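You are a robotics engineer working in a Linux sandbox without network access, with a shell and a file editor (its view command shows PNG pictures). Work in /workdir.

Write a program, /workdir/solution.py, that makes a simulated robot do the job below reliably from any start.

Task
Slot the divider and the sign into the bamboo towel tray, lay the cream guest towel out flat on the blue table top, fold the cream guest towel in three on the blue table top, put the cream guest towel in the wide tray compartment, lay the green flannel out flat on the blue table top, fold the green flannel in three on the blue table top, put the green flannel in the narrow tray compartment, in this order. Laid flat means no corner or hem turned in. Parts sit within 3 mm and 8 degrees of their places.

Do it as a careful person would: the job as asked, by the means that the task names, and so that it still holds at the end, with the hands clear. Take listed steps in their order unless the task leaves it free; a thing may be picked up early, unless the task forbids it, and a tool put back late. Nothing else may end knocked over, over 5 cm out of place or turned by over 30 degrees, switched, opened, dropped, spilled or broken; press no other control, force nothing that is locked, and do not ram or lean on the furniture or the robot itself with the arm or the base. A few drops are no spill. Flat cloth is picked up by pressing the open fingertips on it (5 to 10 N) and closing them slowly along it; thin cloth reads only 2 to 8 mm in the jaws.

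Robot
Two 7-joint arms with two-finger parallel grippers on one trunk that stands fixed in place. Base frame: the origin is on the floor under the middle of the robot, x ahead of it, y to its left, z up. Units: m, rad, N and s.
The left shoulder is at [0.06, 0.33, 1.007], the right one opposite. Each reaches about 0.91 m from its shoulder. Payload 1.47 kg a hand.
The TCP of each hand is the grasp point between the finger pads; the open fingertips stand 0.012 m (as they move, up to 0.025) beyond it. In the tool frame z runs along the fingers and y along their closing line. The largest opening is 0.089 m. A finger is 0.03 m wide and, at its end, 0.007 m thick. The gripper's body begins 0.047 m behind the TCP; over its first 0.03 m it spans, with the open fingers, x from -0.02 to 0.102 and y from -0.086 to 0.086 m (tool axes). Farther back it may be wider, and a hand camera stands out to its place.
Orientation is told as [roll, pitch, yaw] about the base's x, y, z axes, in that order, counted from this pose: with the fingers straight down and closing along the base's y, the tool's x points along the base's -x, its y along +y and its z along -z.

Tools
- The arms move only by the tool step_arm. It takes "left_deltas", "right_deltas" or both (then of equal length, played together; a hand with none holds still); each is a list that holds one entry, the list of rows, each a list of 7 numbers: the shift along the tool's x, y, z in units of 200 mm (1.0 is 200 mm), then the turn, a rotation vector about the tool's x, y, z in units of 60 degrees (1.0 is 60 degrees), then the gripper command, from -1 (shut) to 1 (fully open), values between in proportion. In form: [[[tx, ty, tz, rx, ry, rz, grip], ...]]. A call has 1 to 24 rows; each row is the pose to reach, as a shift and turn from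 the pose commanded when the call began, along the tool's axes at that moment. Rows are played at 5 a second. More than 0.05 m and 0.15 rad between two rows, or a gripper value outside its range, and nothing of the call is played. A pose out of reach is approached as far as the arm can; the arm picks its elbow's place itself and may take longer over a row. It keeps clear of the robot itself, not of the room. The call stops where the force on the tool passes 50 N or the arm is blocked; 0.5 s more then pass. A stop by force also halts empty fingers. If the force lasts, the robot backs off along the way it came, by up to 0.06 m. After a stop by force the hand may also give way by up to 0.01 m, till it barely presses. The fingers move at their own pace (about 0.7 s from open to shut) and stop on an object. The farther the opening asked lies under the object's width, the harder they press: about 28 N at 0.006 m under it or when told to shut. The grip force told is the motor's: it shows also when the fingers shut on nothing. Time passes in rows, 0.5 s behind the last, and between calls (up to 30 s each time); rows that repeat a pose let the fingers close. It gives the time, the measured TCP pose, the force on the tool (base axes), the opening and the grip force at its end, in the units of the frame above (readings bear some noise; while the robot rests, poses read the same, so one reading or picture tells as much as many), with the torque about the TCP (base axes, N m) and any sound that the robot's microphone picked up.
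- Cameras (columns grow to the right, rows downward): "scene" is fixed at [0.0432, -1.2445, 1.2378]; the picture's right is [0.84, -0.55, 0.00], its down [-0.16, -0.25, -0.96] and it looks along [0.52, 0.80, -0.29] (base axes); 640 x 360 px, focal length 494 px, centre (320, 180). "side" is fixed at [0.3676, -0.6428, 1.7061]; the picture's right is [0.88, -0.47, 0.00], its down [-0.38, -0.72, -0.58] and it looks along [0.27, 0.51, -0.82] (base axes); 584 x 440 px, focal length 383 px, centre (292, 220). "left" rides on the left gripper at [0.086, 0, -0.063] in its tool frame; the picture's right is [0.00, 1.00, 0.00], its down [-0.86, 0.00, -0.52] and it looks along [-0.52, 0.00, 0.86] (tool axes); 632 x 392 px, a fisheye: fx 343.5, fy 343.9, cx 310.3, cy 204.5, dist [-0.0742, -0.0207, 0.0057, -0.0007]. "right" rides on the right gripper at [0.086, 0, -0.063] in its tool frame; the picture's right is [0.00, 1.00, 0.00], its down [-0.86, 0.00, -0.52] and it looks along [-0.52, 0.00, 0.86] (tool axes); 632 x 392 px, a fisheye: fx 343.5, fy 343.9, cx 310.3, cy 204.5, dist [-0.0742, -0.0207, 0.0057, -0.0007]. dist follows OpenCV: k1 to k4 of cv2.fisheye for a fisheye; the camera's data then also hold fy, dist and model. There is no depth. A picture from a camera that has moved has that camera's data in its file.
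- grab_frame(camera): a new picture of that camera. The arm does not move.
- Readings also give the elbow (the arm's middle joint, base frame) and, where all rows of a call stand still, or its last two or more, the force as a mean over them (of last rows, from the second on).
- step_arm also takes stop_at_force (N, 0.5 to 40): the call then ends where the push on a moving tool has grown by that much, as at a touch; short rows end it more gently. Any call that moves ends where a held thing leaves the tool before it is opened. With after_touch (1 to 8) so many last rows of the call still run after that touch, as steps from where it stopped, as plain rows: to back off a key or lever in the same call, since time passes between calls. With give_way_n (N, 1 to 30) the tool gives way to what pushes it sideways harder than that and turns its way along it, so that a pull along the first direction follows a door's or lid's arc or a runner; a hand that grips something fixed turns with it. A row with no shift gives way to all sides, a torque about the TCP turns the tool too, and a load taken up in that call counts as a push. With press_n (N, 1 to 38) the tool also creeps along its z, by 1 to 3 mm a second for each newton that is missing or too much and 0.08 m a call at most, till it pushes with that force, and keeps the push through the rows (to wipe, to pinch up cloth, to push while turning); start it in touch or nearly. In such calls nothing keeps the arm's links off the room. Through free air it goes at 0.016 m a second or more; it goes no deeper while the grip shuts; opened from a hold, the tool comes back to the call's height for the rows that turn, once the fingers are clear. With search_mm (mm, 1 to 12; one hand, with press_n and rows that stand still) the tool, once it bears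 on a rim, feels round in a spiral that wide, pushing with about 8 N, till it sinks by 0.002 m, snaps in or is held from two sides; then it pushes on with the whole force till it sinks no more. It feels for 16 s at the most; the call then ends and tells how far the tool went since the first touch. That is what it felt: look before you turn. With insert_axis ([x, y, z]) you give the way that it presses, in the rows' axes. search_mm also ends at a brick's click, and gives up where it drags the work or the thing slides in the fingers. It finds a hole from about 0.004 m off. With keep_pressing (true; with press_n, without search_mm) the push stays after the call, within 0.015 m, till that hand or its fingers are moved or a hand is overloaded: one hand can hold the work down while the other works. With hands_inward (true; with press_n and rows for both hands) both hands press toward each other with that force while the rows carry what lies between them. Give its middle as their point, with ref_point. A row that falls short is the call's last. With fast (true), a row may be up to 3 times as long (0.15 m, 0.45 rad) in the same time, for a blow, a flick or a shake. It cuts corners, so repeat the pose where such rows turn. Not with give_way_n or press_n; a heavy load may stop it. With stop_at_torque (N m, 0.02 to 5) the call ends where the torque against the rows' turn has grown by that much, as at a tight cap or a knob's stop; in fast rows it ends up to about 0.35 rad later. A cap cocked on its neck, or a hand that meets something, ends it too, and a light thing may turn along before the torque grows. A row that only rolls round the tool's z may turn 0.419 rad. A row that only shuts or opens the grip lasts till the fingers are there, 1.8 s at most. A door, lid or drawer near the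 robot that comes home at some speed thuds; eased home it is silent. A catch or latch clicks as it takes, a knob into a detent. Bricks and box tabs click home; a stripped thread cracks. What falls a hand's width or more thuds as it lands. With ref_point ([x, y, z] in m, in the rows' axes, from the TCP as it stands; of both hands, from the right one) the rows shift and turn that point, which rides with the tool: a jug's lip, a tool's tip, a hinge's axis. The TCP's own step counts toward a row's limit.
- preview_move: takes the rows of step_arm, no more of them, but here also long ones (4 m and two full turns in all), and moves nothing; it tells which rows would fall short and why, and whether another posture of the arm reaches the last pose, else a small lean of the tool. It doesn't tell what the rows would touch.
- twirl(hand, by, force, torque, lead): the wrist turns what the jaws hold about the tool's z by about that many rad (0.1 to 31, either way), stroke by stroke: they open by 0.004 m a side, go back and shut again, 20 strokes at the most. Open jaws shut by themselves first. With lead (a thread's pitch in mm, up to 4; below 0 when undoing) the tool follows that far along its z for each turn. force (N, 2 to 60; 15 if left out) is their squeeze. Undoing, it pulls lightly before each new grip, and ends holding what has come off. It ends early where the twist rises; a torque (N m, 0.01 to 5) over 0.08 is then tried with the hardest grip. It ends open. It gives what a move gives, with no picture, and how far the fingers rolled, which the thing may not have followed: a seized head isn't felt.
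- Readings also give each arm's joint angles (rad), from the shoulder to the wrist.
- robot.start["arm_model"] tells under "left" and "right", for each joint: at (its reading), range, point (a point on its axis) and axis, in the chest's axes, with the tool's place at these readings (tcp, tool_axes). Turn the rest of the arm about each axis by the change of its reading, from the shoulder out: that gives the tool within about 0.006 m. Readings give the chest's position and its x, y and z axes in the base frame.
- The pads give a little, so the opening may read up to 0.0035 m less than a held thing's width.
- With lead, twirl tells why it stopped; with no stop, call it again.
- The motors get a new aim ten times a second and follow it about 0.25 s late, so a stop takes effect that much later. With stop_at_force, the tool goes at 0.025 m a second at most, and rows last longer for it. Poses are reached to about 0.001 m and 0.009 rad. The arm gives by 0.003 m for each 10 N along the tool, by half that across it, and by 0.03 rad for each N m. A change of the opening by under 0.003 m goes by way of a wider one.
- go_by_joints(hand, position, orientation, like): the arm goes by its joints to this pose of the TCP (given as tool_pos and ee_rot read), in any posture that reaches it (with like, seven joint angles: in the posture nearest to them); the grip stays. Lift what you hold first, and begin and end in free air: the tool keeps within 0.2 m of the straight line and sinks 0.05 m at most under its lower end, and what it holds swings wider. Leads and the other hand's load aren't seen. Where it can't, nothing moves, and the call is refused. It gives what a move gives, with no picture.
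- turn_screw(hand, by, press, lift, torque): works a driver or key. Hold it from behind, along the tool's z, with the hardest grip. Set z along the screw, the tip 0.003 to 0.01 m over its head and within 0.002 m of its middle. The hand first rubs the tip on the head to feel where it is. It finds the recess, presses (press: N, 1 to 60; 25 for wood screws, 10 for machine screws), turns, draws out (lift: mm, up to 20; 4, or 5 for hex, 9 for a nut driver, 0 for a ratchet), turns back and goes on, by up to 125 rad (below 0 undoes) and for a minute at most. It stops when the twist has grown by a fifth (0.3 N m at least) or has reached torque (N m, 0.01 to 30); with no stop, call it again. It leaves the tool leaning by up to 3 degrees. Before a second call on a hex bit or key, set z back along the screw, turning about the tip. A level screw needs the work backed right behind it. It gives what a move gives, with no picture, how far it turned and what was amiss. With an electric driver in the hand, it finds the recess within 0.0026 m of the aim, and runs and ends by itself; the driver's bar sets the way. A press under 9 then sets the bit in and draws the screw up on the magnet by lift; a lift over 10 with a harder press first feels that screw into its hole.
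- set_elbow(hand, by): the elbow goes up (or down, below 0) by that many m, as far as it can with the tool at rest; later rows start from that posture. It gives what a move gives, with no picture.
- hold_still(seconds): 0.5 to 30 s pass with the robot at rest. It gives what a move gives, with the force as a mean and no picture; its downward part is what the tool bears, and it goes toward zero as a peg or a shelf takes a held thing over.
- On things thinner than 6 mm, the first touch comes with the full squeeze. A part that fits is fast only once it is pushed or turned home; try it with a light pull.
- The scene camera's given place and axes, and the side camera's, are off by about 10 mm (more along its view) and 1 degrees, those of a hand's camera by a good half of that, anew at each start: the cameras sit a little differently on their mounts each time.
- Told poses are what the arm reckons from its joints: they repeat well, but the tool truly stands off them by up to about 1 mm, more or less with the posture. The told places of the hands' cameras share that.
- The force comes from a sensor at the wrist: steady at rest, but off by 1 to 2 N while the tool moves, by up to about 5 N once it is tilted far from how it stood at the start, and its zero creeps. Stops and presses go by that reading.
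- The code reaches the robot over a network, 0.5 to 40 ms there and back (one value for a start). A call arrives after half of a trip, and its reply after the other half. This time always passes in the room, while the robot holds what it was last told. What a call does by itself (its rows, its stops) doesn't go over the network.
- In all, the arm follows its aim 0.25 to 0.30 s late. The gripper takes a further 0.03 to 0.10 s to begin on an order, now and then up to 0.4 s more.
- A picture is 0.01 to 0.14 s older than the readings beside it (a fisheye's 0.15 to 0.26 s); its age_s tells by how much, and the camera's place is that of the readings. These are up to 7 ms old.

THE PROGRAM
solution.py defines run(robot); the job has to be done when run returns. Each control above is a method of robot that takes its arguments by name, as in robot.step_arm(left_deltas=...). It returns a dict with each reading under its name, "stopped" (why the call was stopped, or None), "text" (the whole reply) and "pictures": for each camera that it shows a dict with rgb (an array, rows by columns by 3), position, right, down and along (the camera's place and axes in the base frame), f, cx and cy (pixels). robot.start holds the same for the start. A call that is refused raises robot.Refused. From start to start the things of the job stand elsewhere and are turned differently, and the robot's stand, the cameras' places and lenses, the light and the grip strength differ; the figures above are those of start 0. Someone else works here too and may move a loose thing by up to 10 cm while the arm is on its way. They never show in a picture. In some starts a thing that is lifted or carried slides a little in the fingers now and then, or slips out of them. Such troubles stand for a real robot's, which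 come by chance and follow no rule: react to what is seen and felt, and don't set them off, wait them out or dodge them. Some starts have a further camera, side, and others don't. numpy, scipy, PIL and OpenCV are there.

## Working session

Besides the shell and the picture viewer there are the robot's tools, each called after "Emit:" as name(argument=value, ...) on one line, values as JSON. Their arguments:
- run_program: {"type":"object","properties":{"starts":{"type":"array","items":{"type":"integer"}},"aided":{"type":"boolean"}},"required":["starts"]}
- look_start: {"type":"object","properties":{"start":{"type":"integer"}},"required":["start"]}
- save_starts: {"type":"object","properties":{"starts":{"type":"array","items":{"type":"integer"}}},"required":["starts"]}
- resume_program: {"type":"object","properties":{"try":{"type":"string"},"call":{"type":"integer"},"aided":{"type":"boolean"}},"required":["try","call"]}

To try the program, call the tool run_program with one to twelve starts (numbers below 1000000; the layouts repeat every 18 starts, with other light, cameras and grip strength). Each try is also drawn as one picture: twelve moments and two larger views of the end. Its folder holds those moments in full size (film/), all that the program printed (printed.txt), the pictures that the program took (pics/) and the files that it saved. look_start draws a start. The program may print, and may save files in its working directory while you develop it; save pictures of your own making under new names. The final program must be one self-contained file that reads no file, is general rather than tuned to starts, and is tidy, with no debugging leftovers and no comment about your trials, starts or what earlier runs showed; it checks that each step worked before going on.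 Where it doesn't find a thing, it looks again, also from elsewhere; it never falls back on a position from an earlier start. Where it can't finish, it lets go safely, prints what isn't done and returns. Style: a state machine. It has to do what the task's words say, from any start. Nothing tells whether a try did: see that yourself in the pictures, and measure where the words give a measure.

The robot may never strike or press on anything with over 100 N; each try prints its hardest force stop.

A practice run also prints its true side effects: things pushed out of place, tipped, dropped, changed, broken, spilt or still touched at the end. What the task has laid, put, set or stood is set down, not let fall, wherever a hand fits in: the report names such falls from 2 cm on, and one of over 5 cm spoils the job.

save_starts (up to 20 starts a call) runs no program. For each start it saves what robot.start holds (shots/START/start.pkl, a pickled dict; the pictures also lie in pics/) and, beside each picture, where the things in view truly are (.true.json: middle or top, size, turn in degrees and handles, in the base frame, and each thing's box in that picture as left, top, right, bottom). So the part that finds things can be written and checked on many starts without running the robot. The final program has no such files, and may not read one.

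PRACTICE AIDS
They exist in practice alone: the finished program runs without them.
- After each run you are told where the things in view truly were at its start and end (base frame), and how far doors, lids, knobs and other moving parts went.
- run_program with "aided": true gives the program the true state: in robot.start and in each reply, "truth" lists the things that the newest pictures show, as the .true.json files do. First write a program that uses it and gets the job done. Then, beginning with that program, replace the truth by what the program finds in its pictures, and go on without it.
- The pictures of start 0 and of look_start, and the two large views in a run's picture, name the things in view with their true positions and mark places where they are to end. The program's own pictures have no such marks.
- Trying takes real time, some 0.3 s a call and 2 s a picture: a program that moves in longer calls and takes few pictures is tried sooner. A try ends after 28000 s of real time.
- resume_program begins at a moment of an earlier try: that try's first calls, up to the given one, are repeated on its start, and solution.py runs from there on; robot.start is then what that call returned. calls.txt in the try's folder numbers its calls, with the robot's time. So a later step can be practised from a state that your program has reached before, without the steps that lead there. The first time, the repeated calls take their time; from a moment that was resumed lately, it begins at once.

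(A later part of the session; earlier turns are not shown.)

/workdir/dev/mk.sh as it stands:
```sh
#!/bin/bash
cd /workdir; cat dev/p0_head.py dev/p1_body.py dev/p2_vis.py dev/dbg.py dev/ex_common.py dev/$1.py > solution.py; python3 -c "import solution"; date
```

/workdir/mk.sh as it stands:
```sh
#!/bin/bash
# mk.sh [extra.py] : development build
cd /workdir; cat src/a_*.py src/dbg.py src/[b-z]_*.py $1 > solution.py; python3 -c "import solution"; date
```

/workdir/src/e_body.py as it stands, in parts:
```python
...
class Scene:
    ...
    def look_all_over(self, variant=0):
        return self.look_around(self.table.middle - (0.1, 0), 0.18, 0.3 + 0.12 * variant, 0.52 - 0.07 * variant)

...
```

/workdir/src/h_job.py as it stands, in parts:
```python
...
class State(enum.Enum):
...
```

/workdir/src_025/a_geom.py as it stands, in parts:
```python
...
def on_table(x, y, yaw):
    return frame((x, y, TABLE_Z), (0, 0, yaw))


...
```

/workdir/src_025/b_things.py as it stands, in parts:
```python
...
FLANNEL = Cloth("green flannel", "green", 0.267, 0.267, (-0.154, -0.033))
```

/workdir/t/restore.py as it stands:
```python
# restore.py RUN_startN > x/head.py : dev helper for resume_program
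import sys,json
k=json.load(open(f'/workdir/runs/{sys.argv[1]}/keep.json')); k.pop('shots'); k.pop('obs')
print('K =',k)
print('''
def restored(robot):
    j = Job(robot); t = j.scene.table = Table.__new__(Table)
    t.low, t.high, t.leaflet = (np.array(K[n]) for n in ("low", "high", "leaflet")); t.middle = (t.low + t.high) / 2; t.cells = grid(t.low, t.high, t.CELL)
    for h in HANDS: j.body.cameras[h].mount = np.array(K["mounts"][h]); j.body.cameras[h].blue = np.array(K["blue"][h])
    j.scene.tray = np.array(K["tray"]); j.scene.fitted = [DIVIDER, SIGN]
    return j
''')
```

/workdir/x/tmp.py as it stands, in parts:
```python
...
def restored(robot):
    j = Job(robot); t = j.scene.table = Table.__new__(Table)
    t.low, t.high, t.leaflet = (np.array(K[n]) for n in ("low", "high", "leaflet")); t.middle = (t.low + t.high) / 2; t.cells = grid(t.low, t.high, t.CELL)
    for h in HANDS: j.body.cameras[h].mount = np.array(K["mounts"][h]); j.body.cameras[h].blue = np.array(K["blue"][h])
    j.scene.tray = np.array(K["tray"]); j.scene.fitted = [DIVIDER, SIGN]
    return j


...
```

View /workdir/pics/m.png

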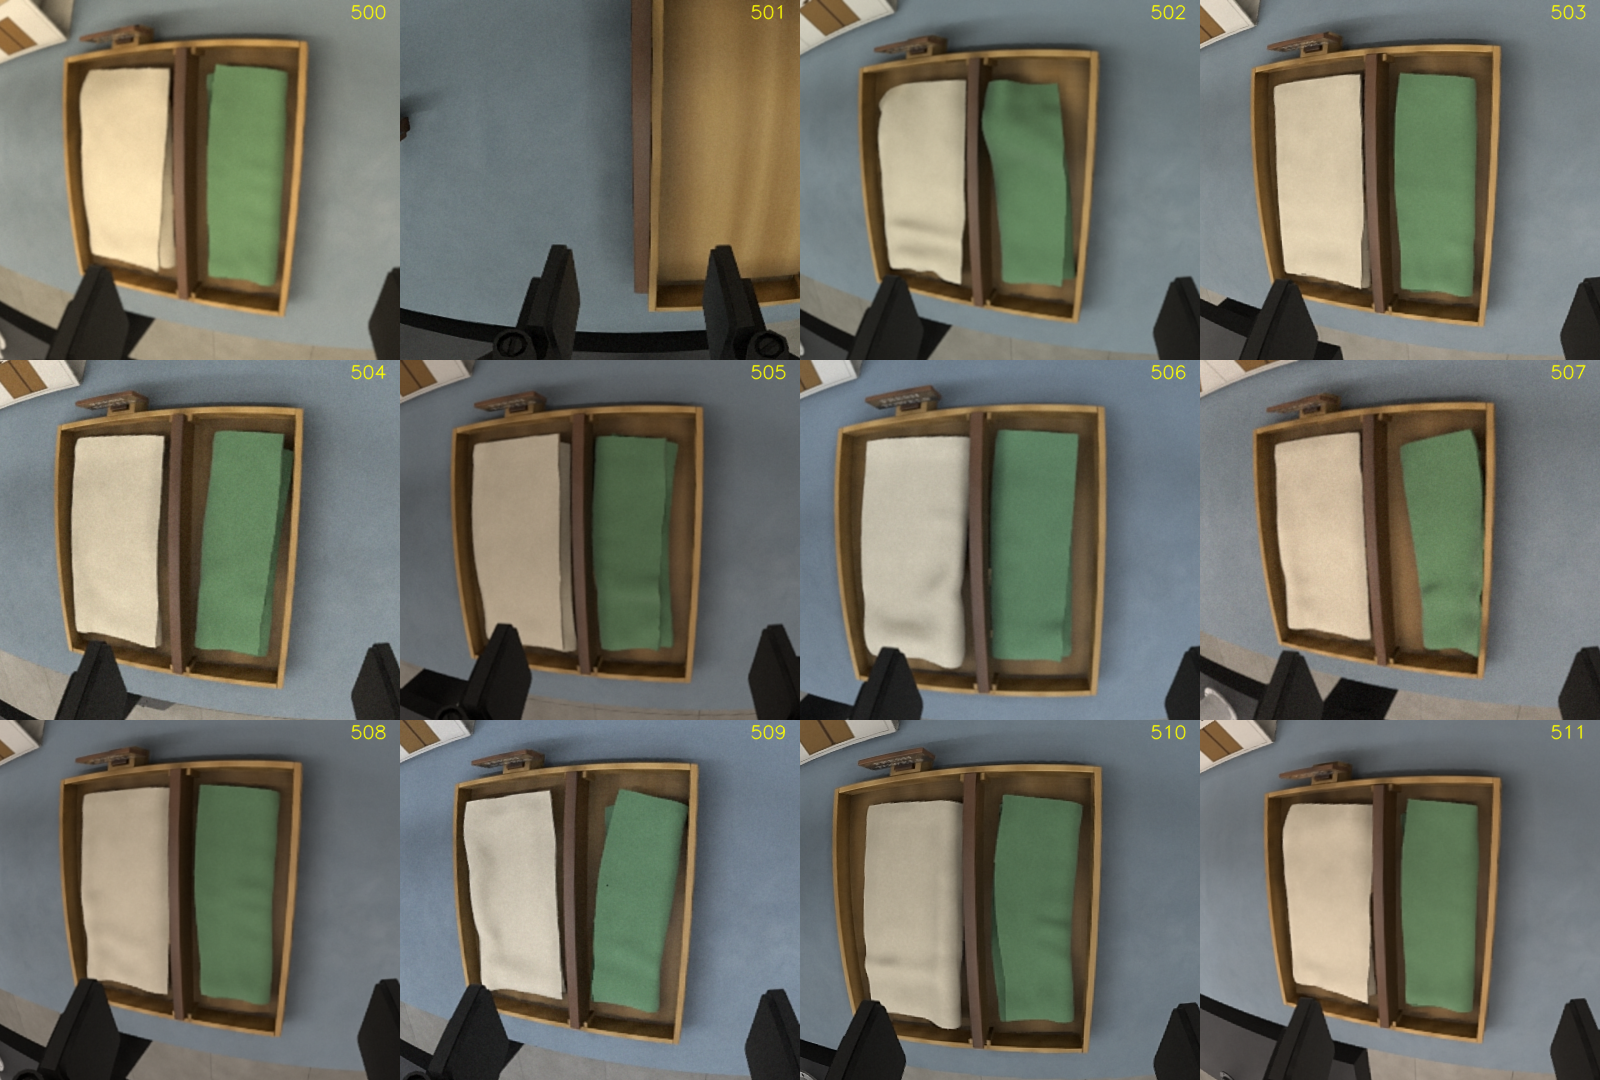

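```bash
cd /workdir && for s in 502 509; do grep -v 'drift\|posture\|^.\{8\}joints\|unwind' runs/034_start$s/log.txt | cut -c9-220 | grep -B3 -A12 "STATE STOW" | grep -v "^tray\|^rect\|crease"; done; python3 t/restore.py 034_start507 > x/head507.py; cat > x/go507.py <<'E'

def run(robot):
    j = restored(robot); j.scene.tray = on_table(.5635, -.2256, 0); pics = j.scene.look_all_over()
    j.handlers = {thing: (Fitter if isinstance(thing, Part) else Folder)(j.scene, thing, pics) for thing in j.todo}
    j.todo = [FLANNEL]; j.spreads = 1; j.slides = [1, -1]
    j.first = State.INSPECT_CLOTH; j.run()
E
cat x/head507.py x/go507.py > x/tmp.py; ./mk.sh x/tmp.py
```

```text
OBS 8 0.3369 [0.5321, 0.033] [0.34, 0.77, [[0.669, -0.037, 0.755], [0.395, -0.031, 0.765], [0.389, 0.095, 0.757], [0.657, 0.081, 0.764]]]
STATE STOW cream guest towel t=312.5
pinch t=320.9  ['r', [0.4466, 0.0392, 0.7744], [-2.8, 1.4, 13.1], 0.0132] 
peek above [0.7, -0.309, 1.0756] [[0.737, -0.404, 0.831], [0.67, -0.361, 1.069], [0.666, -0.278, 1.052], [0.73, -0.276, 0.822]] [0.708, -0.316, 0.952]
miss -0.0131
peek half [0.6228, -0.3068, 0.9075] [[0.746, -0.392, 0.749], [0.592, -0.359, 0.901], [0.587, -0.276, 0.886], [0.716, -0.305, 0.773]] [0.651, -0.312, 0.81]
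peek above [0.6995, -0.2936, 1.0827] [[0.736, -0.384, 0.837], [0.67, -0.346, 1.075], [0.665, -0.263, 1.059], [0.729, -0.256, 0.83]] [0.708, -0.298, 0.96]
miss -0.0051
peek half [0.6238, -0.3, 0.9087] [[0.746, -0.383, 0.757], [0.594, -0.353, 0.902], [0.588, -0.27, 0.887], [0.716, -0.286, 0.776]] [0.649, -0.305, 0.809]
laid in t=339.8  ['r', [0.5264, -0.3031, 0.7895], [0.3, 0.6, 1.7], 0.0116] 
STATE INSPECT_CLOTH cream guest towel t=342.2
OBS 9 0.3284 [0.6097, -0.3065] [0.33, 0.78, [[0.744, -0.38, 0.761], [0.469, -0.367, 0.767], [0.466, -0.252, 0.753], [0.711, -0.283, 0.772]]]
--
OBS 16 0.3628 [0.5358, 0.0252] [0.37, 0.77, [[0.672, 0.058, 0.755], [0.404, 0.053, 0.755], [0.401, -0.011, 0.763], [0.667, -0.006, 0.77]]]
STATE STOW green flannel t=505.1
pinch t=513.1  ['r', [0.4569, 0.0267, 0.7734], [-2.9, 0.3, 12.1], 0.0149] 
peek above [0.6935, -0.4717, 1.0638] [[0.726, -0.428, 0.815], [0.681, -0.446, 1.045], [0.679, -0.501, 1.049], [0.73, -0.506, 0.826]] [0.702, -0.466, 0.946]
miss 0.0128
peek half [0.6234, -0.4692, 0.9025] [[0.744, -0.428, 0.751], [0.609, -0.442, 0.886], [0.608, -0.498, 0.888], [0.764, -0.5, 0.752]] [0.665, -0.461, 0.811]
peek above [0.6932, -0.4822, 1.0706] [[0.734, -0.436, 0.824], [0.681, -0.456, 1.052], [0.679, -0.512, 1.056], [0.728, -0.516, 0.832]] [0.703, -0.474, 0.953]
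miss 0.0039
peek half [0.623, -0.4784, 0.9021] [[0.745, -0.435, 0.753], [0.609, -0.452, 0.886], [0.607, -0.508, 0.888], [0.766, -0.507, 0.754]] [0.666, -0.47, 0.812]
laid in t=533.5  ['r', [0.5333, -0.4727, 0.7886], [-0.8, -0.5, 0.2], 0.0136] 
STATE INSPECT_CLOTH green flannel t=536.0
OBS 17 0.3036 [0.606, -0.4649] [0.34, 0.786, [[0.739, -0.432, 0.767], [0.487, -0.446, 0.756], [0.485, -0.508, 0.757], [0.739, -0.491, 0.749]]]
OBS 9 0.3221 [0.538, -0.0114] [0.34, 0.77, [[0.396, -0.077, 0.76], [0.674, -0.081, 0.758], [0.673, 0.035, 0.762], [0.399, 0.041, 0.764]]]
STATE STOW cream guest towel t=338.5
pinch t=347.1  ['r', [0.4555, -0.0072, 0.7741], [-2.0, -0.1, 11.5], 0.0152] 
peek above [0.7017, -0.4089, 1.0762] [[0.67, -0.462, 1.064], [0.749, -0.457, 0.829], [0.75, -0.368, 0.825], [0.676, -0.371, 1.068]] [0.71, -0.404, 0.955]
miss 0.0101
peek half [0.6209, -0.4073, 0.9082] [[0.589, -0.461, 0.896], [0.753, -0.466, 0.767], [0.744, -0.346, 0.768], [0.594, -0.371, 0.902]] [0.656, -0.399, 0.81]
laid in t=359.8  ['r', [0.526, -0.4075, 0.7898], [0.3, 0.3, 0.5], 0.0136] 
STATE INSPECT_CLOTH cream guest towel t=362.3
OBS 10 0.3108 [0.6132, -0.4023] [0.33, 0.78, [[0.474, -0.472, 0.757], [0.749, -0.466, 0.772], [0.741, -0.346, 0.771], [0.474, -0.35, 0.767]]]
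stowed 1.0611 0.0
STATE INSPECT_CLOTH green flannel t=366.7
OBS 11 0.3607 [0.534, 0.5265] [0.38, 0.789, [[0.595, 0.436, 0.743], [0.481, 0.448, 0.743], [0.476, 0.451, 0.743], [0.601, 0.54, 0.751]]]
--
OBS 17 0.3321 [0.5311, 0.0023] [0.36, 0.765, [[0.394, 0.032, 0.763], [0.661, 0.036, 0.76], [0.664, -0.03, 0.756], [0.399, -0.039, 0.75]]]
STATE STOW green flannel t=521.5
pinch t=529.4  ['r', [0.452, 0.0041, 0.7741], [-1.1, 0.9, 13.5], 0.0148] 
peek above [0.6925, -0.5684, 1.0668] [[0.679, -0.545, 1.047], [0.729, -0.562, 0.829], [0.73, -0.635, 0.83], [0.679, -0.6, 1.051]] [0.705, -0.586, 0.954]
miss -0.0164
peek half [0.623, -0.5681, 0.9025] [[0.607, -0.543, 0.886], [0.758, -0.552, 0.749], [0.738, -0.617, 0.754], [0.607, -0.599, 0.884]] [0.656, -0.579, 0.811]
peek above [0.6935, -0.5516, 1.0708] [[0.68, -0.528, 1.051], [0.731, -0.54, 0.833], [0.742, -0.609, 0.834], [0.68, -0.583, 1.052]] [0.707, -0.567, 0.958]
miss -0.0152
peek half [0.6223, -0.5582, 0.9016] [[0.606, -0.534, 0.885], [0.755, -0.553, 0.752], [0.741, -0.609, 0.766], [0.605, -0.588, 0.882]] [0.653, -0.571, 0.81]
peek above [0.6924, -0.5361, 1.0708] [[0.679, -0.513, 1.052], [0.728, -0.521, 0.833], [0.734, -0.593, 0.831], [0.679, -0.568, 1.051]] [0.703, -0.55, 0.957]
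miss -0.0038
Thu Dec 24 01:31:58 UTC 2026
```

Emit:
resume_program(try="034_start507", call=332, aided=true)

```text
start 507: the program ran to its end; ended at 611 s after 74 calls; force stops 0; side effects: none; picture: runs/036_start507/film.png
truly, at the start (base frame, m): dark divider middle [0.661, 0.114, 0.762], turned -123.0 degrees; towel sign middle [0.711, 0.329, 0.78], turned -129.0 degrees; cream guest towel middle [0.676, 0.613, 0.765], its own corners [[0.663, 0.687, 0.743], [0.606, 0.601, 0.743], [0.663, 0.467, 0.743], [0.655, 0.691, 0.793]], 23% lying open; blue table top top [0.67, 0.15, 0.74], turned -90.0 degrees; wide tray compartment top [0.565, -0.158, 0.746], turned -90.0 degrees; green flannel middle [0.455, 0.505, 0.762], its own corners [[0.492, 0.482, 0.744], [0.429, 0.413, 0.745], [0.364, 0.444, 0.746], [0.548, 0.532, 0.755]], 30% lying open; narrow tray compartment top [0.565, -0.319, 0.746], turned -90.0 degrees; bamboo towel tray middle [0.579, -0.225, 0.76], turned -90.0 degrees
truly, at the end (base frame, m): dark divider middle [0.563, -0.25, 0.768], turned 90.0 degrees; towel sign middle [0.744, -0.169, 0.786], turned -90.0 degrees; cream guest towel middle [0.562, -0.155, 0.756], its own corners [[0.702, -0.23, 0.763], [0.426, -0.222, 0.756], [0.43, -0.093, 0.767], [0.701, -0.101, 0.756]], 34% lying open; blue table top top [0.67, 0.15, 0.74], turned -90.0 degrees; wide tray compartment top [0.563, -0.157, 0.746], turned -90.0 degrees; green flannel middle [0.565, -0.32, 0.755], its own corners [[0.707, -0.357, 0.767], [0.439, -0.364, 0.76], [0.433, -0.286, 0.758], [0.697, -0.285, 0.755]], 36% lying open; narrow tray compartment top [0.563, -0.318, 0.746], turned -90.0 degrees; bamboo towel tray middle [0.577, -0.225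, 0.76], turned -90.0 degrees
```

```bash
cd /workdir; grep -v 'drift\|posture\|^.\{8\}joints\|unwind' runs/036_start507/log.txt | cut -c9-200 | head -70
```

```text
STATE INSPECT_CLOTH green flannel t=515.2
OBS 1 0.9783 [0.471, 0.0772] [0.98, 0.753, [[0.61, 0.203, 0.747], [0.346, 0.209, 0.753], [0.332, -0.05, 0.743], [0.587, -0.06, 0.75]]]
tray [0.5647, -0.2255] -0.0031 1777 0.9856 1777
rect [0.2644, 0.27] [0.2595, 0.2642] -0.0312 [0.0024, 0.0012, 0.0045, 0.0069] 0.9783
STATE FOLD green flannel t=520.7
STATE INSPECT_CLOTH green flannel t=529.4
OBS 2 1.0029 [0.4731, 0.1351] [1.0, 0.753, [[0.611, 0.264, 0.747], [0.346, 0.269, 0.753], [0.335, 0.004, 0.743], [0.596, -0.002, 0.747]]]
tray [0.5642, -0.2272] 0.0014 1978 0.9515 1978
rect [0.2635, 0.2679] [0.268, 0.271] -0.0263 [0.0015, 0.0036, 0.0029, 0.0054] 1.0029
STATE FOLD green flannel t=533.4
pinch t=540.0  ['r', [0.578, 0.0302, 0.7677], [-0.4, -2.0, 7.0], 0.0067] ['l', [0.3574, 0.0305, 0.7681], [0.6, -1.6, 6.0], 0.0065] 
over t=543.5  ['l', [0.3603, 0.1315, 0.7791], [0.4, 0.0, 0.4], 0.0065] ['r', [0.5797, 0.1276, 0.7759], [0.1, 0.3, 0.5], 0.0065] 
STATE INSPECT_CLOTH green flannel t=545.6
OBS 3 0.7067 [0.4737, 0.1704] [0.71, 0.757, [[0.612, 0.256, 0.747], [0.347, 0.266, 0.753], [0.337, 0.159, 0.753], [0.602, 0.149, 0.754]]]
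tray [0.5648, -0.2269] -0.0003 2022 0.993 2022
rect [0.2736, 0.2678] [0.186, 0.1861] -0.0396 [0.0038, 0.0028, 0.0021, 0.0029] 0.7067
crease 0.0124
STATE FOLD green flannel t=549.8
pinch t=556.3  ['l', [0.5911, 0.225, 0.7679], [-0.1, 1.8, 7.5], 0.0073] ['r', [0.366, 0.237, 0.7679], [0.4, 0.8, 7.1], 0.0067] 
over t=559.8  ['l', [0.5845, 0.106, 0.7852], [0.0, 0.0, 0.7], 0.0065] ['r', [0.3602, 0.1154, 0.7837], [0.3, -0.5, -0.5], 0.0065] 
STATE INSPECT_CLOTH green flannel t=561.9
OBS 4 0.3605 [0.4738, 0.1241] [0.37, 0.763, [[0.608, 0.081, 0.761], [0.34, 0.084, 0.759], [0.337, 0.163, 0.752], [0.602, 0.151, 0.751]]]
tray [0.5652, -0.227] 0.0014 1845 0.9512 1845
rect [0.2802, 0.2754] [0.0914, 0.0942] -0.0339 [0.0042, 0.0045, 0.0041, 0.004] 0.3605
crease 0.0148
STATE STOW green flannel t=565.6
pinch t=573.6  ['r', [0.3917, 0.1301, 0.773], [-2.5, 0.0, 11.6], 0.0119] 
tray [0.5635, -0.2248] 0.0006 431 1.0 431
peek above [0.65, -0.3194, 1.0656] [[0.685, -0.37, 0.828], [0.637, -0.36, 1.062], [0.633, -0.296, 1.043], [0.672, -0.293, 0.824]] [0.658, -0.322, 0.954]
miss 0.0004
peek half [0.5782, -0.3192, 0.9029] [[0.712, -0.354, 0.766], [0.566, -0.359, 0.899], [0.561, -0.296, 0.88], [0.697, -0.285, 0.754]] [0.611, -0.32, 0.81]
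laid in t=586.8  ['r', [0.4865, -0.3193, 0.7888], [0.3, -0.1, -0.3], 0.0111] 
STATE INSPECT_CLOTH green flannel t=589.3
OBS 5 0.3224 [0.5675, -0.32] [0.36, 0.769, [[0.707, -0.357, 0.767], [0.439, -0.364, 0.76], [0.433, -0.286, 0.758], [0.697, -0.285, 0.755]]]
tray [0.5623, -0.2255] 0.0022 2303 0.9687 2303
tray [0.5623, -0.2255] 0.0022 2303 0.9687 2303
stowed 1.0746 0.0
STATE CHECK_ALL [] t=598.6
tray [0.5631, -0.2254] 0.001 2601 0.983 2601
seat 1516 0.7742
seat 252 0.8381
stowed 1.0668 0.0
stowed 1.0726 0.0
```

```bash
cd /workdir; cp -r src src_037; ./mk.sh
```

```text
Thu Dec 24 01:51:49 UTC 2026
```

Emit:
run_program(starts=[512,513,514,515,516,517,519,521,525,543,528,524], aided=true)

```text
start 512: the program ran to its end; ended at 489 s after 315 calls; force stops 0; side effects: none; picture: runs/037_start512/film.png
truly, at the start (base frame, m): dark divider middle [0.734, -0.227, 0.762], turned 144.0 degrees; towel sign middle [0.8, 0.011, 0.78], turned -72.0 degrees; cream guest towel middle [0.755, 0.244, 0.763], its own corners [[0.761, 0.328, 0.743], [0.688, 0.252, 0.743], [0.706, 0.107, 0.743], [0.764, 0.324, 0.788]], 23% lying open; blue table top top [0.72, -0.2, 0.74], turned -90.0 degrees; wide tray compartment top [0.615, -0.508, 0.746], turned -90.0 degrees; green flannel middle [0.526, 0.2, 0.762], its own corners [[0.565, 0.203, 0.743], [0.561, 0.104, 0.75], [0.495, 0.1, 0.748], [0.568, 0.295, 0.751]], 32% lying open; narrow tray compartment top [0.615, -0.669, 0.746], turned -90.0 degrees
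truly, at the end (base frame, m): dark divider middle [0.61, -0.602, 0.768], turned 90.0 degrees; towel sign middle [0.792, -0.522, 0.786], turned -90.0 degrees; cream guest towel middle [0.599, -0.503, 0.757], its own corners [[0.472, -0.571, 0.758], [0.734, -0.57, 0.771], [0.74, -0.447, 0.759], [0.467, -0.451, 0.771]], 33% lying open; blue table top top [0.72, -0.2, 0.74], turned -90.0 degrees; wide tray compartment top [0.611, -0.508, 0.746], turned -90.0 degrees; green flannel middle [0.612, -0.672, 0.756], its own corners [[0.482, -0.702, 0.759], [0.741, -0.715, 0.763], [0.751, -0.638, 0.771], [0.484, -0.625, 0.768]], 36% lying open; narrow tray compartment top [0.61, -0.669, 0.746], turned -90.0 degrees; bamboo towel tray middle [0.625, -0.576, 0.76], turned -90.0 degrees; towel tray leaflet middle [0.956, -0.303, 0.873], turned -88.0 degrees

start 513: the program ran to its end; ended at 467 s after 295 calls; force stops 0; side effects: none; picture: runs/037_start513/film.png
truly, at the start (base frame, m): dark divider middle [0.6, -0.108, 0.762], turned -104.0 degrees; towel sign middle [0.647, 0.072, 0.78], turned -100.0 degrees; cream guest towel middle [0.77, 0.352, 0.763], its own corners [[0.769, 0.432, 0.743], [0.7, 0.353, 0.743], [0.719, 0.216, 0.743], [0.77, 0.436, 0.786]], 23% lying open; blue table top top [0.72, -0.1, 0.74], turned -90.0 degrees; wide tray compartment top [0.615, -0.408, 0.746], turned -90.0 degrees; green flannel middle [0.53, 0.282, 0.763], its own corners [[0.569, 0.263, 0.747], [0.509, 0.189, 0.745], [0.453, 0.213, 0.746], [0.622, 0.321, 0.754]], 29% lying open; narrow tray compartment top [0.615, -0.569, 0.746], turned -90.0 degrees
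truly, at the end (base frame, m): dark divider middle [0.61, -0.501, 0.768], turned -90.0 degrees; towel sign middle [0.791, -0.418, 0.786], turned -90.0 degrees; cream guest towel middle [0.609, -0.405, 0.756], its own corners [[0.749, -0.487, 0.759], [0.471, -0.467, 0.763], [0.476, -0.337, 0.764], [0.745, -0.357, 0.764]], 34% lying open; blue table top top [0.72, -0.1, 0.74], turned -90.0 degrees; wide tray compartment top [0.61, -0.407, 0.746], turned -90.0 degrees; green flannel middle [0.615, -0.565, 0.757], its own corners [[0.494, -0.599, 0.755], [0.497, -0.533, 0.78], [0.748, -0.523, 0.771], [0.747, -0.592, 0.756]], 35% lying open; narrow tray compartment top [0.611, -0.568, 0.746], turned -90.0 degrees; bamboo towel tray middle [0.625, -0.474, 0.76], turned -90.0 degrees; towel tray leaflet middle [0.959, -0.1, 0.873], turned -90.0 degrees

start 514: the program ran to its end; ended at 726 s after 456 calls; force stops 0; side effects: none; picture: runs/037_start514/film.png
truly, at the start (base frame, m): dark divider middle [0.767, 0.015, 0.762], turned 172.0 degrees; towel sign middle [0.66, 0.179, 0.78], turned -103.0 degrees; cream guest towel middle [0.745, 0.445, 0.764], its own corners [[0.743, 0.52, 0.743], [0.678, 0.439, 0.743], [0.71, 0.304, 0.743], [0.736, 0.524, 0.795]], 22% lying open; blue table top top [0.72, 0.0, 0.74], turned -90.0 degrees; wide tray compartment top [0.615, -0.308, 0.746], turned -90.0 degrees; green flannel middle [0.53, 0.342, 0.763], its own corners [[0.571, 0.337, 0.746], [0.542, 0.247, 0.746], [0.487, 0.25, 0.746], [0.605, 0.404, 0.754]], 28% lying open; narrow tray compartment top [0.615, -0.469, 0.746], turned -90.0 degrees; bamboo towel tray middle [0.629, -0.375, 0.76], turned -90.0 degrees
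truly, at the end (base frame, m): dark divider middle [0.611, -0.4, 0.768], turned -90.0 degrees; towel sign middle [0.791, -0.319, 0.786], turned -90.0 degrees; cream guest towel middle [0.607, -0.311, 0.755], its own corners [[0.753, -0.385, 0.759], [0.476, -0.373, 0.771], [0.469, -0.255, 0.753], [0.744, -0.262, 0.757]], 35% lying open; blue table top top [0.72, 0.0, 0.74], turned -90.0 degrees; wide tray compartment top [0.611, -0.307, 0.746], turned -90.0 degrees; green flannel middle [0.614, -0.474, 0.755], its own corners [[0.484, -0.435, 0.755], [0.748, -0.445, 0.754], [0.752, -0.517, 0.769], [0.486, -0.514, 0.762]], 36% lying open; narrow tray compartment top [0.61, -0.468, 0.746], turned -90.0 degrees; bamboo towel tray middle [0.624, -0.375, 0.76], turned -90.0 degrees
SPREAD: stopped in row 3 (right hand): the held thing left the tool; the commanded pose is now the measured one
SPREAD: a pinch missed the green flannel

start 515: the program ran to its end; ended at 523 s after 326 calls; force stops 0; side effects: none; picture: runs/037_start515/film.png
truly, at the start (base frame, m): dark divider middle [0.552, -0.02, 0.762], turned 20.0 degrees; towel sign middle [0.574, 0.202, 0.78], turned -59.0 degrees; cream guest towel middle [0.615, 0.402, 0.763], its own corners [[0.618, 0.483, 0.743], [0.547, 0.405, 0.743], [0.56, 0.265, 0.743], [0.617, 0.485, 0.78]], 23% lying open; blue table top top [0.62, 0.0, 0.74], turned -90.0 degrees; wide tray compartment top [0.515, -0.308, 0.746], turned -90.0 degrees; green flannel middle [0.407, 0.434, 0.763], its own corners [[0.451, 0.443, 0.746], [0.446, 0.347, 0.746], [0.384, 0.33, 0.746], [0.453, 0.518, 0.752]], 30% lying open; narrow tray compartment top [0.515, -0.469, 0.746], turned -90.0 degrees; bamboo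 towel tray middle [0.529, -0.375, 0.76], turned -90.0 degrees
truly, at the end (base frame, m): dark divider middle [0.513, -0.401, 0.768], turned -90.0 degrees; towel sign middle [0.694, -0.32, 0.786], turned -89.0 degrees; cream guest towel middle [0.512, -0.306, 0.756], its own corners [[0.378, -0.249, 0.769], [0.651, -0.253, 0.754], [0.656, -0.379, 0.764], [0.38, -0.374, 0.762]], 34% lying open; blue table top top [0.62, 0.0, 0.74], turned -90.0 degrees; wide tray compartment top [0.513, -0.307, 0.746], turned -90.0 degrees; green flannel middle [0.517, -0.472, 0.756], its own corners [[0.655, -0.506, 0.769], [0.65, -0.447, 0.76], [0.391, -0.433, 0.758], [0.39, -0.501, 0.772]], 36% lying open; narrow tray compartment top [0.513, -0.468, 0.746], turned -90.0 degrees; bamboo towel tray middle [0.527, -0.375, 0.76], turned -90.0 degrees; towel tray leaflet middle [0.829, 0.05, 0.873], turned -98.0 degrees

start 516: the program ran to its end; ended at 494 s after 316 calls; force stops 0; side effects: none; picture: runs/037_start516/film.png
truly, at the start (base frame, m): dark divider middle [0.613, -0.244, 0.762], turned -145.0 degrees; towel sign middle [0.69, 0.005, 0.78], turned -105.0 degrees; cream guest towel middle [0.665, 0.202, 0.763], its own corners [[0.668, 0.283, 0.743], [0.597, 0.205, 0.743], [0.61, 0.065, 0.743], [0.667, 0.285, 0.78]], 23% lying open; blue table top top [0.67, -0.2, 0.74], turned -90.0 degrees; wide tray compartment top [0.565, -0.508, 0.746], turned -90.0 degrees; green flannel middle [0.487, 0.152, 0.763], its own corners [[0.524, 0.133, 0.745], [0.467, 0.056, 0.748], [0.415, 0.081, 0.747], [0.577, 0.188, 0.757]], 28% lying open; narrow tray compartment top [0.565, -0.669, 0.746], turned -90.0 degrees; bamboo towel tray middle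 [0.579, -0.575, 0.76], turned -90.0 degrees
truly, at the end (base frame, m): dark divider middle [0.562, -0.601, 0.768], turned 90.0 degrees; towel sign middle [0.744, -0.521, 0.786], turned -90.0 degrees; cream guest towel middle [0.563, -0.51, 0.755], its own corners [[0.429, -0.451, 0.758], [0.701, -0.456, 0.757], [0.709, -0.581, 0.768], [0.43, -0.571, 0.774]], 34% lying open; blue table top top [0.67, -0.2, 0.74], turned -90.0 degrees; wide tray compartment top [0.562, -0.508, 0.746], turned -90.0 degrees; green flannel middle [0.564, -0.67, 0.755], its own corners [[0.704, -0.64, 0.77], [0.438, -0.628, 0.765], [0.434, -0.701, 0.756], [0.696, -0.708, 0.759]], 36% lying open; narrow tray compartment top [0.562, -0.669, 0.746], turned -90.0 degrees; bamboo towel tray middle [0.576, -0.575, 0.76], turned -90.0 degrees; towel tray leaflet middle [0.901, -0.291, 0.873], turned -93.0 degrees

start 517: the program ran to its end; ended at 533 s after 342 calls; force stops 0; side effects: none; picture: runs/037_start517/film.png
truly, at the start (base frame, m): dark divider middle [0.659, -0.044, 0.762], turned -152.0 degrees; towel sign middle [0.699, 0.207, 0.78], turned -65.0 degrees; cream guest towel middle [0.734, 0.464, 0.762], its own corners [[0.739, 0.556, 0.75], [0.667, 0.474, 0.743], [0.679, 0.326, 0.743], [0.739, 0.546, 0.79]], 24% lying open; blue table top top [0.72, 0.0, 0.74], turned -90.0 degrees; wide tray compartment top [0.615, -0.308, 0.746], turned -90.0 degrees; green flannel middle [0.511, 0.313, 0.762], its own corners [[0.547, 0.307, 0.743], [0.51, 0.22, 0.746], [0.457, 0.223, 0.747], [0.586, 0.388, 0.745]], 26% lying open; narrow tray compartment top [0.615, -0.469, 0.746], turned -90.0 degrees; bamboo towel tray middle [0.629, -0.375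, 0.76], turned -90.0 degrees
truly, at the end (base frame, m): dark divider middle [0.611, -0.402, 0.768], turned 90.0 degrees; towel sign middle [0.792, -0.32, 0.786], turned -90.0 degrees; cream guest towel middle [0.61, -0.305, 0.757], its own corners [[0.478, -0.248, 0.766], [0.75, -0.26, 0.756], [0.75, -0.384, 0.757], [0.483, -0.373, 0.768]], 33% lying open; blue table top top [0.72, 0.0, 0.74], turned -90.0 degrees; wide tray compartment top [0.611, -0.308, 0.746], turned -90.0 degrees; green flannel middle [0.609, -0.471, 0.755], its own corners [[0.746, -0.514, 0.766], [0.482, -0.514, 0.759], [0.48, -0.437, 0.76], [0.741, -0.438, 0.754]], 36% lying open; narrow tray compartment top [0.61, -0.469, 0.746], turned -90.0 degrees; bamboo towel tray middle [0.625, -0.376, 0.76], turned -90.0 degrees; towel tray leaflet middle [0.916, 0.05, 0.873], turned -83.0 degrees

start 519: the program ran to its end; ended at 606 s after 370 calls; force stops 0; side effects: none; picture: runs/037_start519/film.png
truly, at the start (base frame, m): dark divider middle [0.62, -0.193, 0.762], turned -160.0 degrees; towel sign middle [0.519, -0.09, 0.78], turned -92.0 degrees; cream guest towel middle [0.576, 0.246, 0.764], its own corners [[0.579, 0.322, 0.743], [0.507, 0.244, 0.743], [0.537, 0.104, 0.743], [0.569, 0.327, 0.794]], 23% lying open; blue table top top [0.57, -0.2, 0.74], turned -90.0 degrees; wide tray compartment top [0.465, -0.508, 0.746], turned -90.0 degrees; green flannel middle [0.383, 0.206, 0.763], its own corners [[0.425, 0.2, 0.745], [0.397, 0.111, 0.745], [0.331, 0.116, 0.747], [0.454, 0.271, 0.751]], 29% lying open; narrow tray compartment top [0.465, -0.669, 0.746], turned -90.0 degrees
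truly, at the end (base frame, m): dark divider middle [0.46, -0.601, 0.768], turned 90.0 degrees; towel sign middle [0.641, -0.522, 0.786], turned -91.0 degrees; cream guest towel middle [0.458, -0.512, 0.756], its own corners [[0.599, -0.43, 0.757], [0.323, -0.445, 0.76], [0.325, -0.574, 0.767], [0.597, -0.562, 0.755]], 36% lying open; blue table top top [0.57, -0.2, 0.74], turned -90.0 degrees; wide tray compartment top [0.46, -0.508, 0.746], turned -90.0 degrees; green flannel middle [0.46, -0.67, 0.758], its own corners [[0.588, -0.706, 0.765], [0.593, -0.638, 0.766], [0.334, -0.62, 0.765], [0.331, -0.694, 0.756]], 35% lying open; narrow tray compartment top [0.46, -0.669, 0.746], turned -90.0 degrees; bamboo towel tray middle [0.474, -0.576, 0.76], turned -90.0 degrees; towel tray leaflet middle [0.803, -0.211, 0.873], turned -93.0 degrees

start 521: the program ran to its end; ended at 600 s after 384 calls; force stops 0; side effects: none; picture: runs/037_start521/film.png
truly, at the start (base frame, m): dark divider middle [0.564, -0.117, 0.762], turned -125.0 degrees; towel sign middle [0.683, 0.053, 0.78], turned -113.0 degrees; cream guest towel middle [0.61, 0.264, 0.765], its own corners [[0.633, 0.344, 0.743], [0.548, 0.28, 0.743], [0.529, 0.151, 0.743], [0.623, 0.342, 0.798]], 23% lying open; blue table top top [0.62, -0.2, 0.74], turned -90.0 degrees; wide tray compartment top [0.515, -0.508, 0.746], turned -90.0 degrees; green flannel middle [0.369, 0.168, 0.76], its own corners [[0.412, 0.156, 0.743], [0.384, 0.068, 0.744], [0.301, 0.086, 0.748], [0.445, 0.223, 0.749]], 30% lying open; narrow tray compartment top [0.515, -0.669, 0.746], turned -90.0 degrees; bamboo towel tray middle [0.529, -0.575, 0.76], turned -90.0 degrees; towel tray leaflet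 middle [0.851, -0.173, 0.873], turned -90.0 degrees
truly, at the end (base frame, m): dark divider middle [0.512, -0.602, 0.768], turned -90.0 degrees; towel sign middle [0.693, -0.521, 0.786], turned -91.0 degrees; cream guest towel middle [0.506, -0.516, 0.758], its own corners [[0.64, -0.553, 0.769], [0.372, -0.561, 0.758], [0.368, -0.451, 0.759], [0.627, -0.438, 0.749]], 33% lying open; blue table top top [0.62, -0.2, 0.74], turned -90.0 degrees; wide tray compartment top [0.512, -0.508, 0.746], turned -90.0 degrees; green flannel middle [0.516, -0.668, 0.756], its own corners [[0.386, -0.638, 0.751], [0.388, -0.711, 0.766], [0.654, -0.704, 0.773], [0.646, -0.633, 0.757]], 35% lying open; narrow tray compartment top [0.511, -0.669, 0.746], turned -90.0 degrees; bamboo towel tray middle [0.526, -0.576, 0.76], turned -90.0 degrees; towel tray leaflet middle [0.851, -0.173, 0.873], turned -90.0 degrees
SPREAD: a pinch missed the green flannel
SPREAD: a pinch missed the green flannel

start 525: the program ran to its end; ended at 600 s after 383 calls; force stops 0; side effects: none; picture: runs/037_start525/film.png
truly, at the start (base frame, m): dark divider middle [0.661, 0.114, 0.762], turned -123.0 degrees; towel sign middle [0.711, 0.329, 0.78], turned -129.0 degrees; cream guest towel middle [0.676, 0.613, 0.765], its own corners [[0.663, 0.687, 0.743], [0.606, 0.601, 0.743], [0.663, 0.467, 0.743], [0.655, 0.691, 0.793]], 23% lying open; blue table top top [0.67, 0.15, 0.74], turned -90.0 degrees; wide tray compartment top [0.565, -0.158, 0.746], turned -90.0 degrees; green flannel middle [0.455, 0.505, 0.762], its own corners [[0.492, 0.482, 0.744], [0.429, 0.413, 0.745], [0.364, 0.444, 0.746], [0.548, 0.532, 0.755]], 30% lying open; narrow tray compartment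 top [0.565, -0.319, 0.746], turned -90.0 degrees; bamboo towel tray middle [0.579, -0.225, 0.76], turned -90.0 degrees
truly, at the end (base frame, m): dark divider middle [0.563, -0.251, 0.768], turned 90.0 degrees; towel sign middle [0.744, -0.17, 0.786], turned -90.0 degrees; cream guest towel middle [0.56, -0.155, 0.756], its own corners [[0.426, -0.224, 0.766], [0.701, -0.224, 0.765], [0.694, -0.094, 0.758], [0.421, -0.101, 0.753]], 34% lying open; blue table top top [0.67, 0.15, 0.74], turned -90.0 degrees; wide tray compartment top [0.564, -0.158, 0.746], turned -90.0 degrees; green flannel middle [0.572, -0.32, 0.757], its own corners [[0.703, -0.366, 0.78], [0.701, -0.287, 0.766], [0.438, -0.292, 0.75], [0.439, -0.359, 0.765]], 35% lying open; narrow tray compartment top [0.563, -0.319, 0.746], turned -90.0 degrees; bamboo towel tray middle [0.577, -0.225, 0.76], turned -90.0 degrees
SPREAD: stopped in row 12 (right hand): the held thing left the tool; the commanded pose is now the measured one

start 543: the program ran to its end; ended at 939 s after 711 calls; force stops 0; side effects: none; picture: runs/037_start543/film.png
truly, at the start (base frame, m): dark divider middle [0.661, 0.114, 0.762], turned -123.0 degrees; towel sign middle [0.711, 0.328, 0.78], turned -129.0 degrees; cream guest towel middle [0.676, 0.612, 0.765], its own corners [[0.664, 0.687, 0.743], [0.606, 0.601, 0.743], [0.663, 0.467, 0.743], [0.655, 0.691, 0.793]], 23% lying open; blue table top top [0.67, 0.15, 0.74], turned -90.0 degrees; wide tray compartment top [0.565, -0.158, 0.746], turned -90.0 degrees; green flannel middle [0.455, 0.505, 0.762], its own corners [[0.492, 0.482, 0.744], [0.429, 0.413, 0.745], [0.365, 0.444, 0.746], [0.548, 0.532, 0.755]], 30% lying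 open; narrow tray compartment top [0.565, -0.319, 0.746], turned -90.0 degrees; bamboo towel tray middle [0.579, -0.225, 0.76], turned -90.0 degrees; towel tray leaflet middle [0.914, 0.095, 0.873], turned -90.0 degrees
truly, at the end (base frame, m): dark divider middle [0.548, -0.25, 0.768], turned 89.0 degrees; towel sign middle [0.73, -0.172, 0.786], turned -90.0 degrees; cream guest towel middle [0.494, 0.438, 0.743], its own corners [[0.64, 0.641, 0.744], [0.363, 0.65, 0.743], [0.347, 0.237, 0.743], [0.616, 0.224, 0.743]], 100% lying open; blue table top top [0.67, 0.15, 0.74], turned -90.0 degrees; wide tray compartment top [0.549, -0.157, 0.746], turned -91.0 degrees; green flannel middle [0.489, 0.781, 0.758], its own corners [[0.506, 0.703, 0.743], [0.461, 0.678, 0.765], [0.399, 0.738, 0.747], [0.56, 0.77, 0.75]], 31% lying open; narrow tray compartment top [0.547, -0.318, 0.746], turned -91.0 degrees; bamboo towel tray middle [0.563, -0.225, 0.76], turned -91.0 degrees
SLOT_IN: stopped in row 11 (right hand): the held thing left the tool; the commanded pose is now the measured one
SLOT_IN: the divider did not go into its seat
SLOT_IN: the divider did not go into its seat
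FOLD: there is no way to slide the cream guest towel
FOLD: there is no way to slide the cream guest towel
FOLD: there is no way to slide the cream guest towel
FOLD: there is no way to slide the cream guest towel
FOLD: there is no way to slide the cream guest towel
FOLD: there is no way to slide the cream guest towel
FOLD: there is no way to slide the cream guest towel
FOLD: there is no way to slide the cream guest towel
FOLD: there is no way to slide the cream guest towel
FOLD: there is no way to slide the cream guest towel
FOLD: there is no way to slide the cream guest towel
FOLD: there is no way to slide the cream guest towel
FOLD: there is no way to slide the cream guest towel
FOLD: there is no way to slide the cream guest towel
FOLD: there is no way to slide the cream guest towel
FOLD: there is no way to slide the cream guest towel
FOLD: there is no way to slide the cream guest towel
FOLD: there is no way to slide the cream guest towel
FOLD: there is no way to slide the cream guest towel
FOLD: there is no way to slide the cream guest towel
FOLD: there is no way to slide the cream guest towel
FOLD: there is no way to slide the cream guest towel
FOLD: there is no way to slide the cream guest towel
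FOLD: there is no way to slide the cream guest towel
FOLD: there is no way to slide the cream guest towel
FOLD: there is no way to slide the cream guest towel
Not done: fold the cream guest towel, put away the cream guest towel, lay out the green flannel, fold the green flannel, put away the green flannel

start 528: the program ran to its end; ended at 625 s after 395 calls; force stops 0; side effects: none; picture: runs/037_start528/film.png
truly, at the start (base frame, m): dark divider middle [0.493, -0.42, 0.762], turned -51.0 degrees; towel sign middle [0.571, -0.18, 0.78], turned -72.0 degrees; cream guest towel middle [0.571, 0.1, 0.763], its own corners [[0.569, 0.171, 0.743], [0.505, 0.091, 0.743], [0.546, -0.045, 0.743], [0.555, 0.177, 0.788]], 23% lying open; blue table top top [0.57, -0.35, 0.74], turned -90.0 degrees; wide tray compartment top [0.465, -0.658, 0.746], turned -90.0 degrees; green flannel middle [0.384, -0.011, 0.761], its own corners [[0.426, -0.021, 0.744], [0.391, -0.108, 0.744], [0.322, -0.093, 0.747], [0.463, 0.048, 0.752]], 29% lying open; narrow tray compartment top [0.465, -0.819, 0.746], turned -90.0 degrees; bamboo towel tray middle [0.479, -0.725, 0.76], turned -90.0 degrees
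truly, at the end (base frame, m): dark divider middle [0.459, -0.75, 0.768], turned -90.0 degrees; towel sign middle [0.641, -0.67, 0.786], turned -90.0 degrees; cream guest towel middle [0.457, -0.661, 0.756], its own corners [[0.592, -0.72, 0.755], [0.322, -0.71, 0.756], [0.336, -0.582, 0.764], [0.608, -0.603, 0.751]], 34% lying open; blue table top top [0.57, -0.35, 0.74], turned -90.0 degrees; wide tray compartment top [0.46, -0.657, 0.746], turned -90.0 degrees; green flannel middle [0.452, -0.814, 0.756], its own corners [[0.587, -0.79, 0.76], [0.33, -0.789, 0.758], [0.331, -0.858, 0.764], [0.575, -0.856, 0.772]], 34% lying open; narrow tray compartment top [0.459, -0.818, 0.746], turned -90.0 degrees; bamboo towel tray middle [0.473, -0.725, 0.76], turned -90.0 degrees; towel tray leaflet middle [0.789, -0.423, 0.873], turned -88.0 degrees
SPREAD: a pinch missed the green flannel

start 524: the program ran to its end; ended at 2359 s after 1557 calls; force stops 0; side effects: none; picture: runs/037_start524/film.png
truly, at the start (base frame, m): dark divider middle [0.622, -0.264, 0.762], turned -95.0 degrees; towel sign middle [0.704, -0.109, 0.78], turned -114.0 degrees; cream guest towel middle [0.738, 0.156, 0.765], its own corners [[0.75, 0.234, 0.744], [0.672, 0.166, 0.743], [0.679, 0.034, 0.743], [0.744, 0.229, 0.791]], 22% lying open; blue table top top [0.72, -0.3, 0.74], turned -90.0 degrees; wide tray compartment top [0.615, -0.608, 0.746], turned -90.0 degrees; green flannel middle [0.527, 0.107, 0.761], its own corners [[0.569, 0.084, 0.743], [0.513, 0.008, 0.748], [0.443, 0.038, 0.747], [0.613, 0.141, 0.748]], 30% lying open; narrow tray compartment top [0.615, -0.769, 0.746], turned -90.0 degrees
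truly, at the end (base frame, m): dark divider middle [0.591, -0.796, 0.768], turned -90.0 degrees; towel sign middle [0.542, -0.088, 0.78], turned -91.0 degrees; cream guest towel middle [0.738, 0.156, 0.765], its own corners [[0.75, 0.234, 0.744], [0.672, 0.166, 0.743], [0.679, 0.034, 0.743], [0.744, 0.229, 0.791]], 22% lying open; blue table top top [0.72, -0.3, 0.74], turned -90.0 degrees; wide tray compartment top [0.591, -0.702, 0.746], turned -90.0 degrees; green flannel middle [0.527, 0.107, 0.761], its own corners [[0.569, 0.084, 0.743], [0.513, 0.008, 0.748], [0.443, 0.038, 0.747], [0.613, 0.141, 0.748]], 30% lying open; narrow tray compartment top [0.591, -0.863, 0.746], turned -90.0 degrees
SLOT_IN: the divider and its seat are not both in sight
SLOT_IN: the sign did not go into its seat
SLOT_IN: stopped in row 18 (right hand): the held thing left the tool; the commanded pose is now the measured one
SLOT_IN: stopped in row 14 (right hand): the held thing left the tool; the commanded pose is now the measured one
SLOT_IN: stopped in row 9 (right hand): the held thing left the tool; the commanded pose is now the measured one
SLOT_IN: the sign did not go into its seat
SLOT_IN: the sign did not go into its seat
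RECOVER: stopped in row 7 (right hand): the held thing left the tool; the commanded pose is now the measured one
SLOT_IN: the sign did not go into its seat
SLOT_IN: the sign did not go into its seat
SLOT_IN: the sign did not go into its seat
SLOT_IN: the sign did not go into its seat
SLOT_IN: stopped in row 17 (right hand): the held thing left the tool; the commanded pose is now the measured one
SLOT_IN: the sign did not go into its seat
SLOT_IN: stopped in row 10 (right hand): the held thing left the tool; the commanded pose is now the measured one
STAND_UP: stopped in row 18 (right hand): the held thing left the tool; the commanded pose is now the measured one
SLOT_IN: the sign did not go into its seat
SLOT_IN: the sign did not go into its seat
Not done: slot in the sign, lay out the cream guest towel, fold the cream guest towel, put away the cream guest towel, lay out the green flannel, fold the green flannel, put away the green flannel
```

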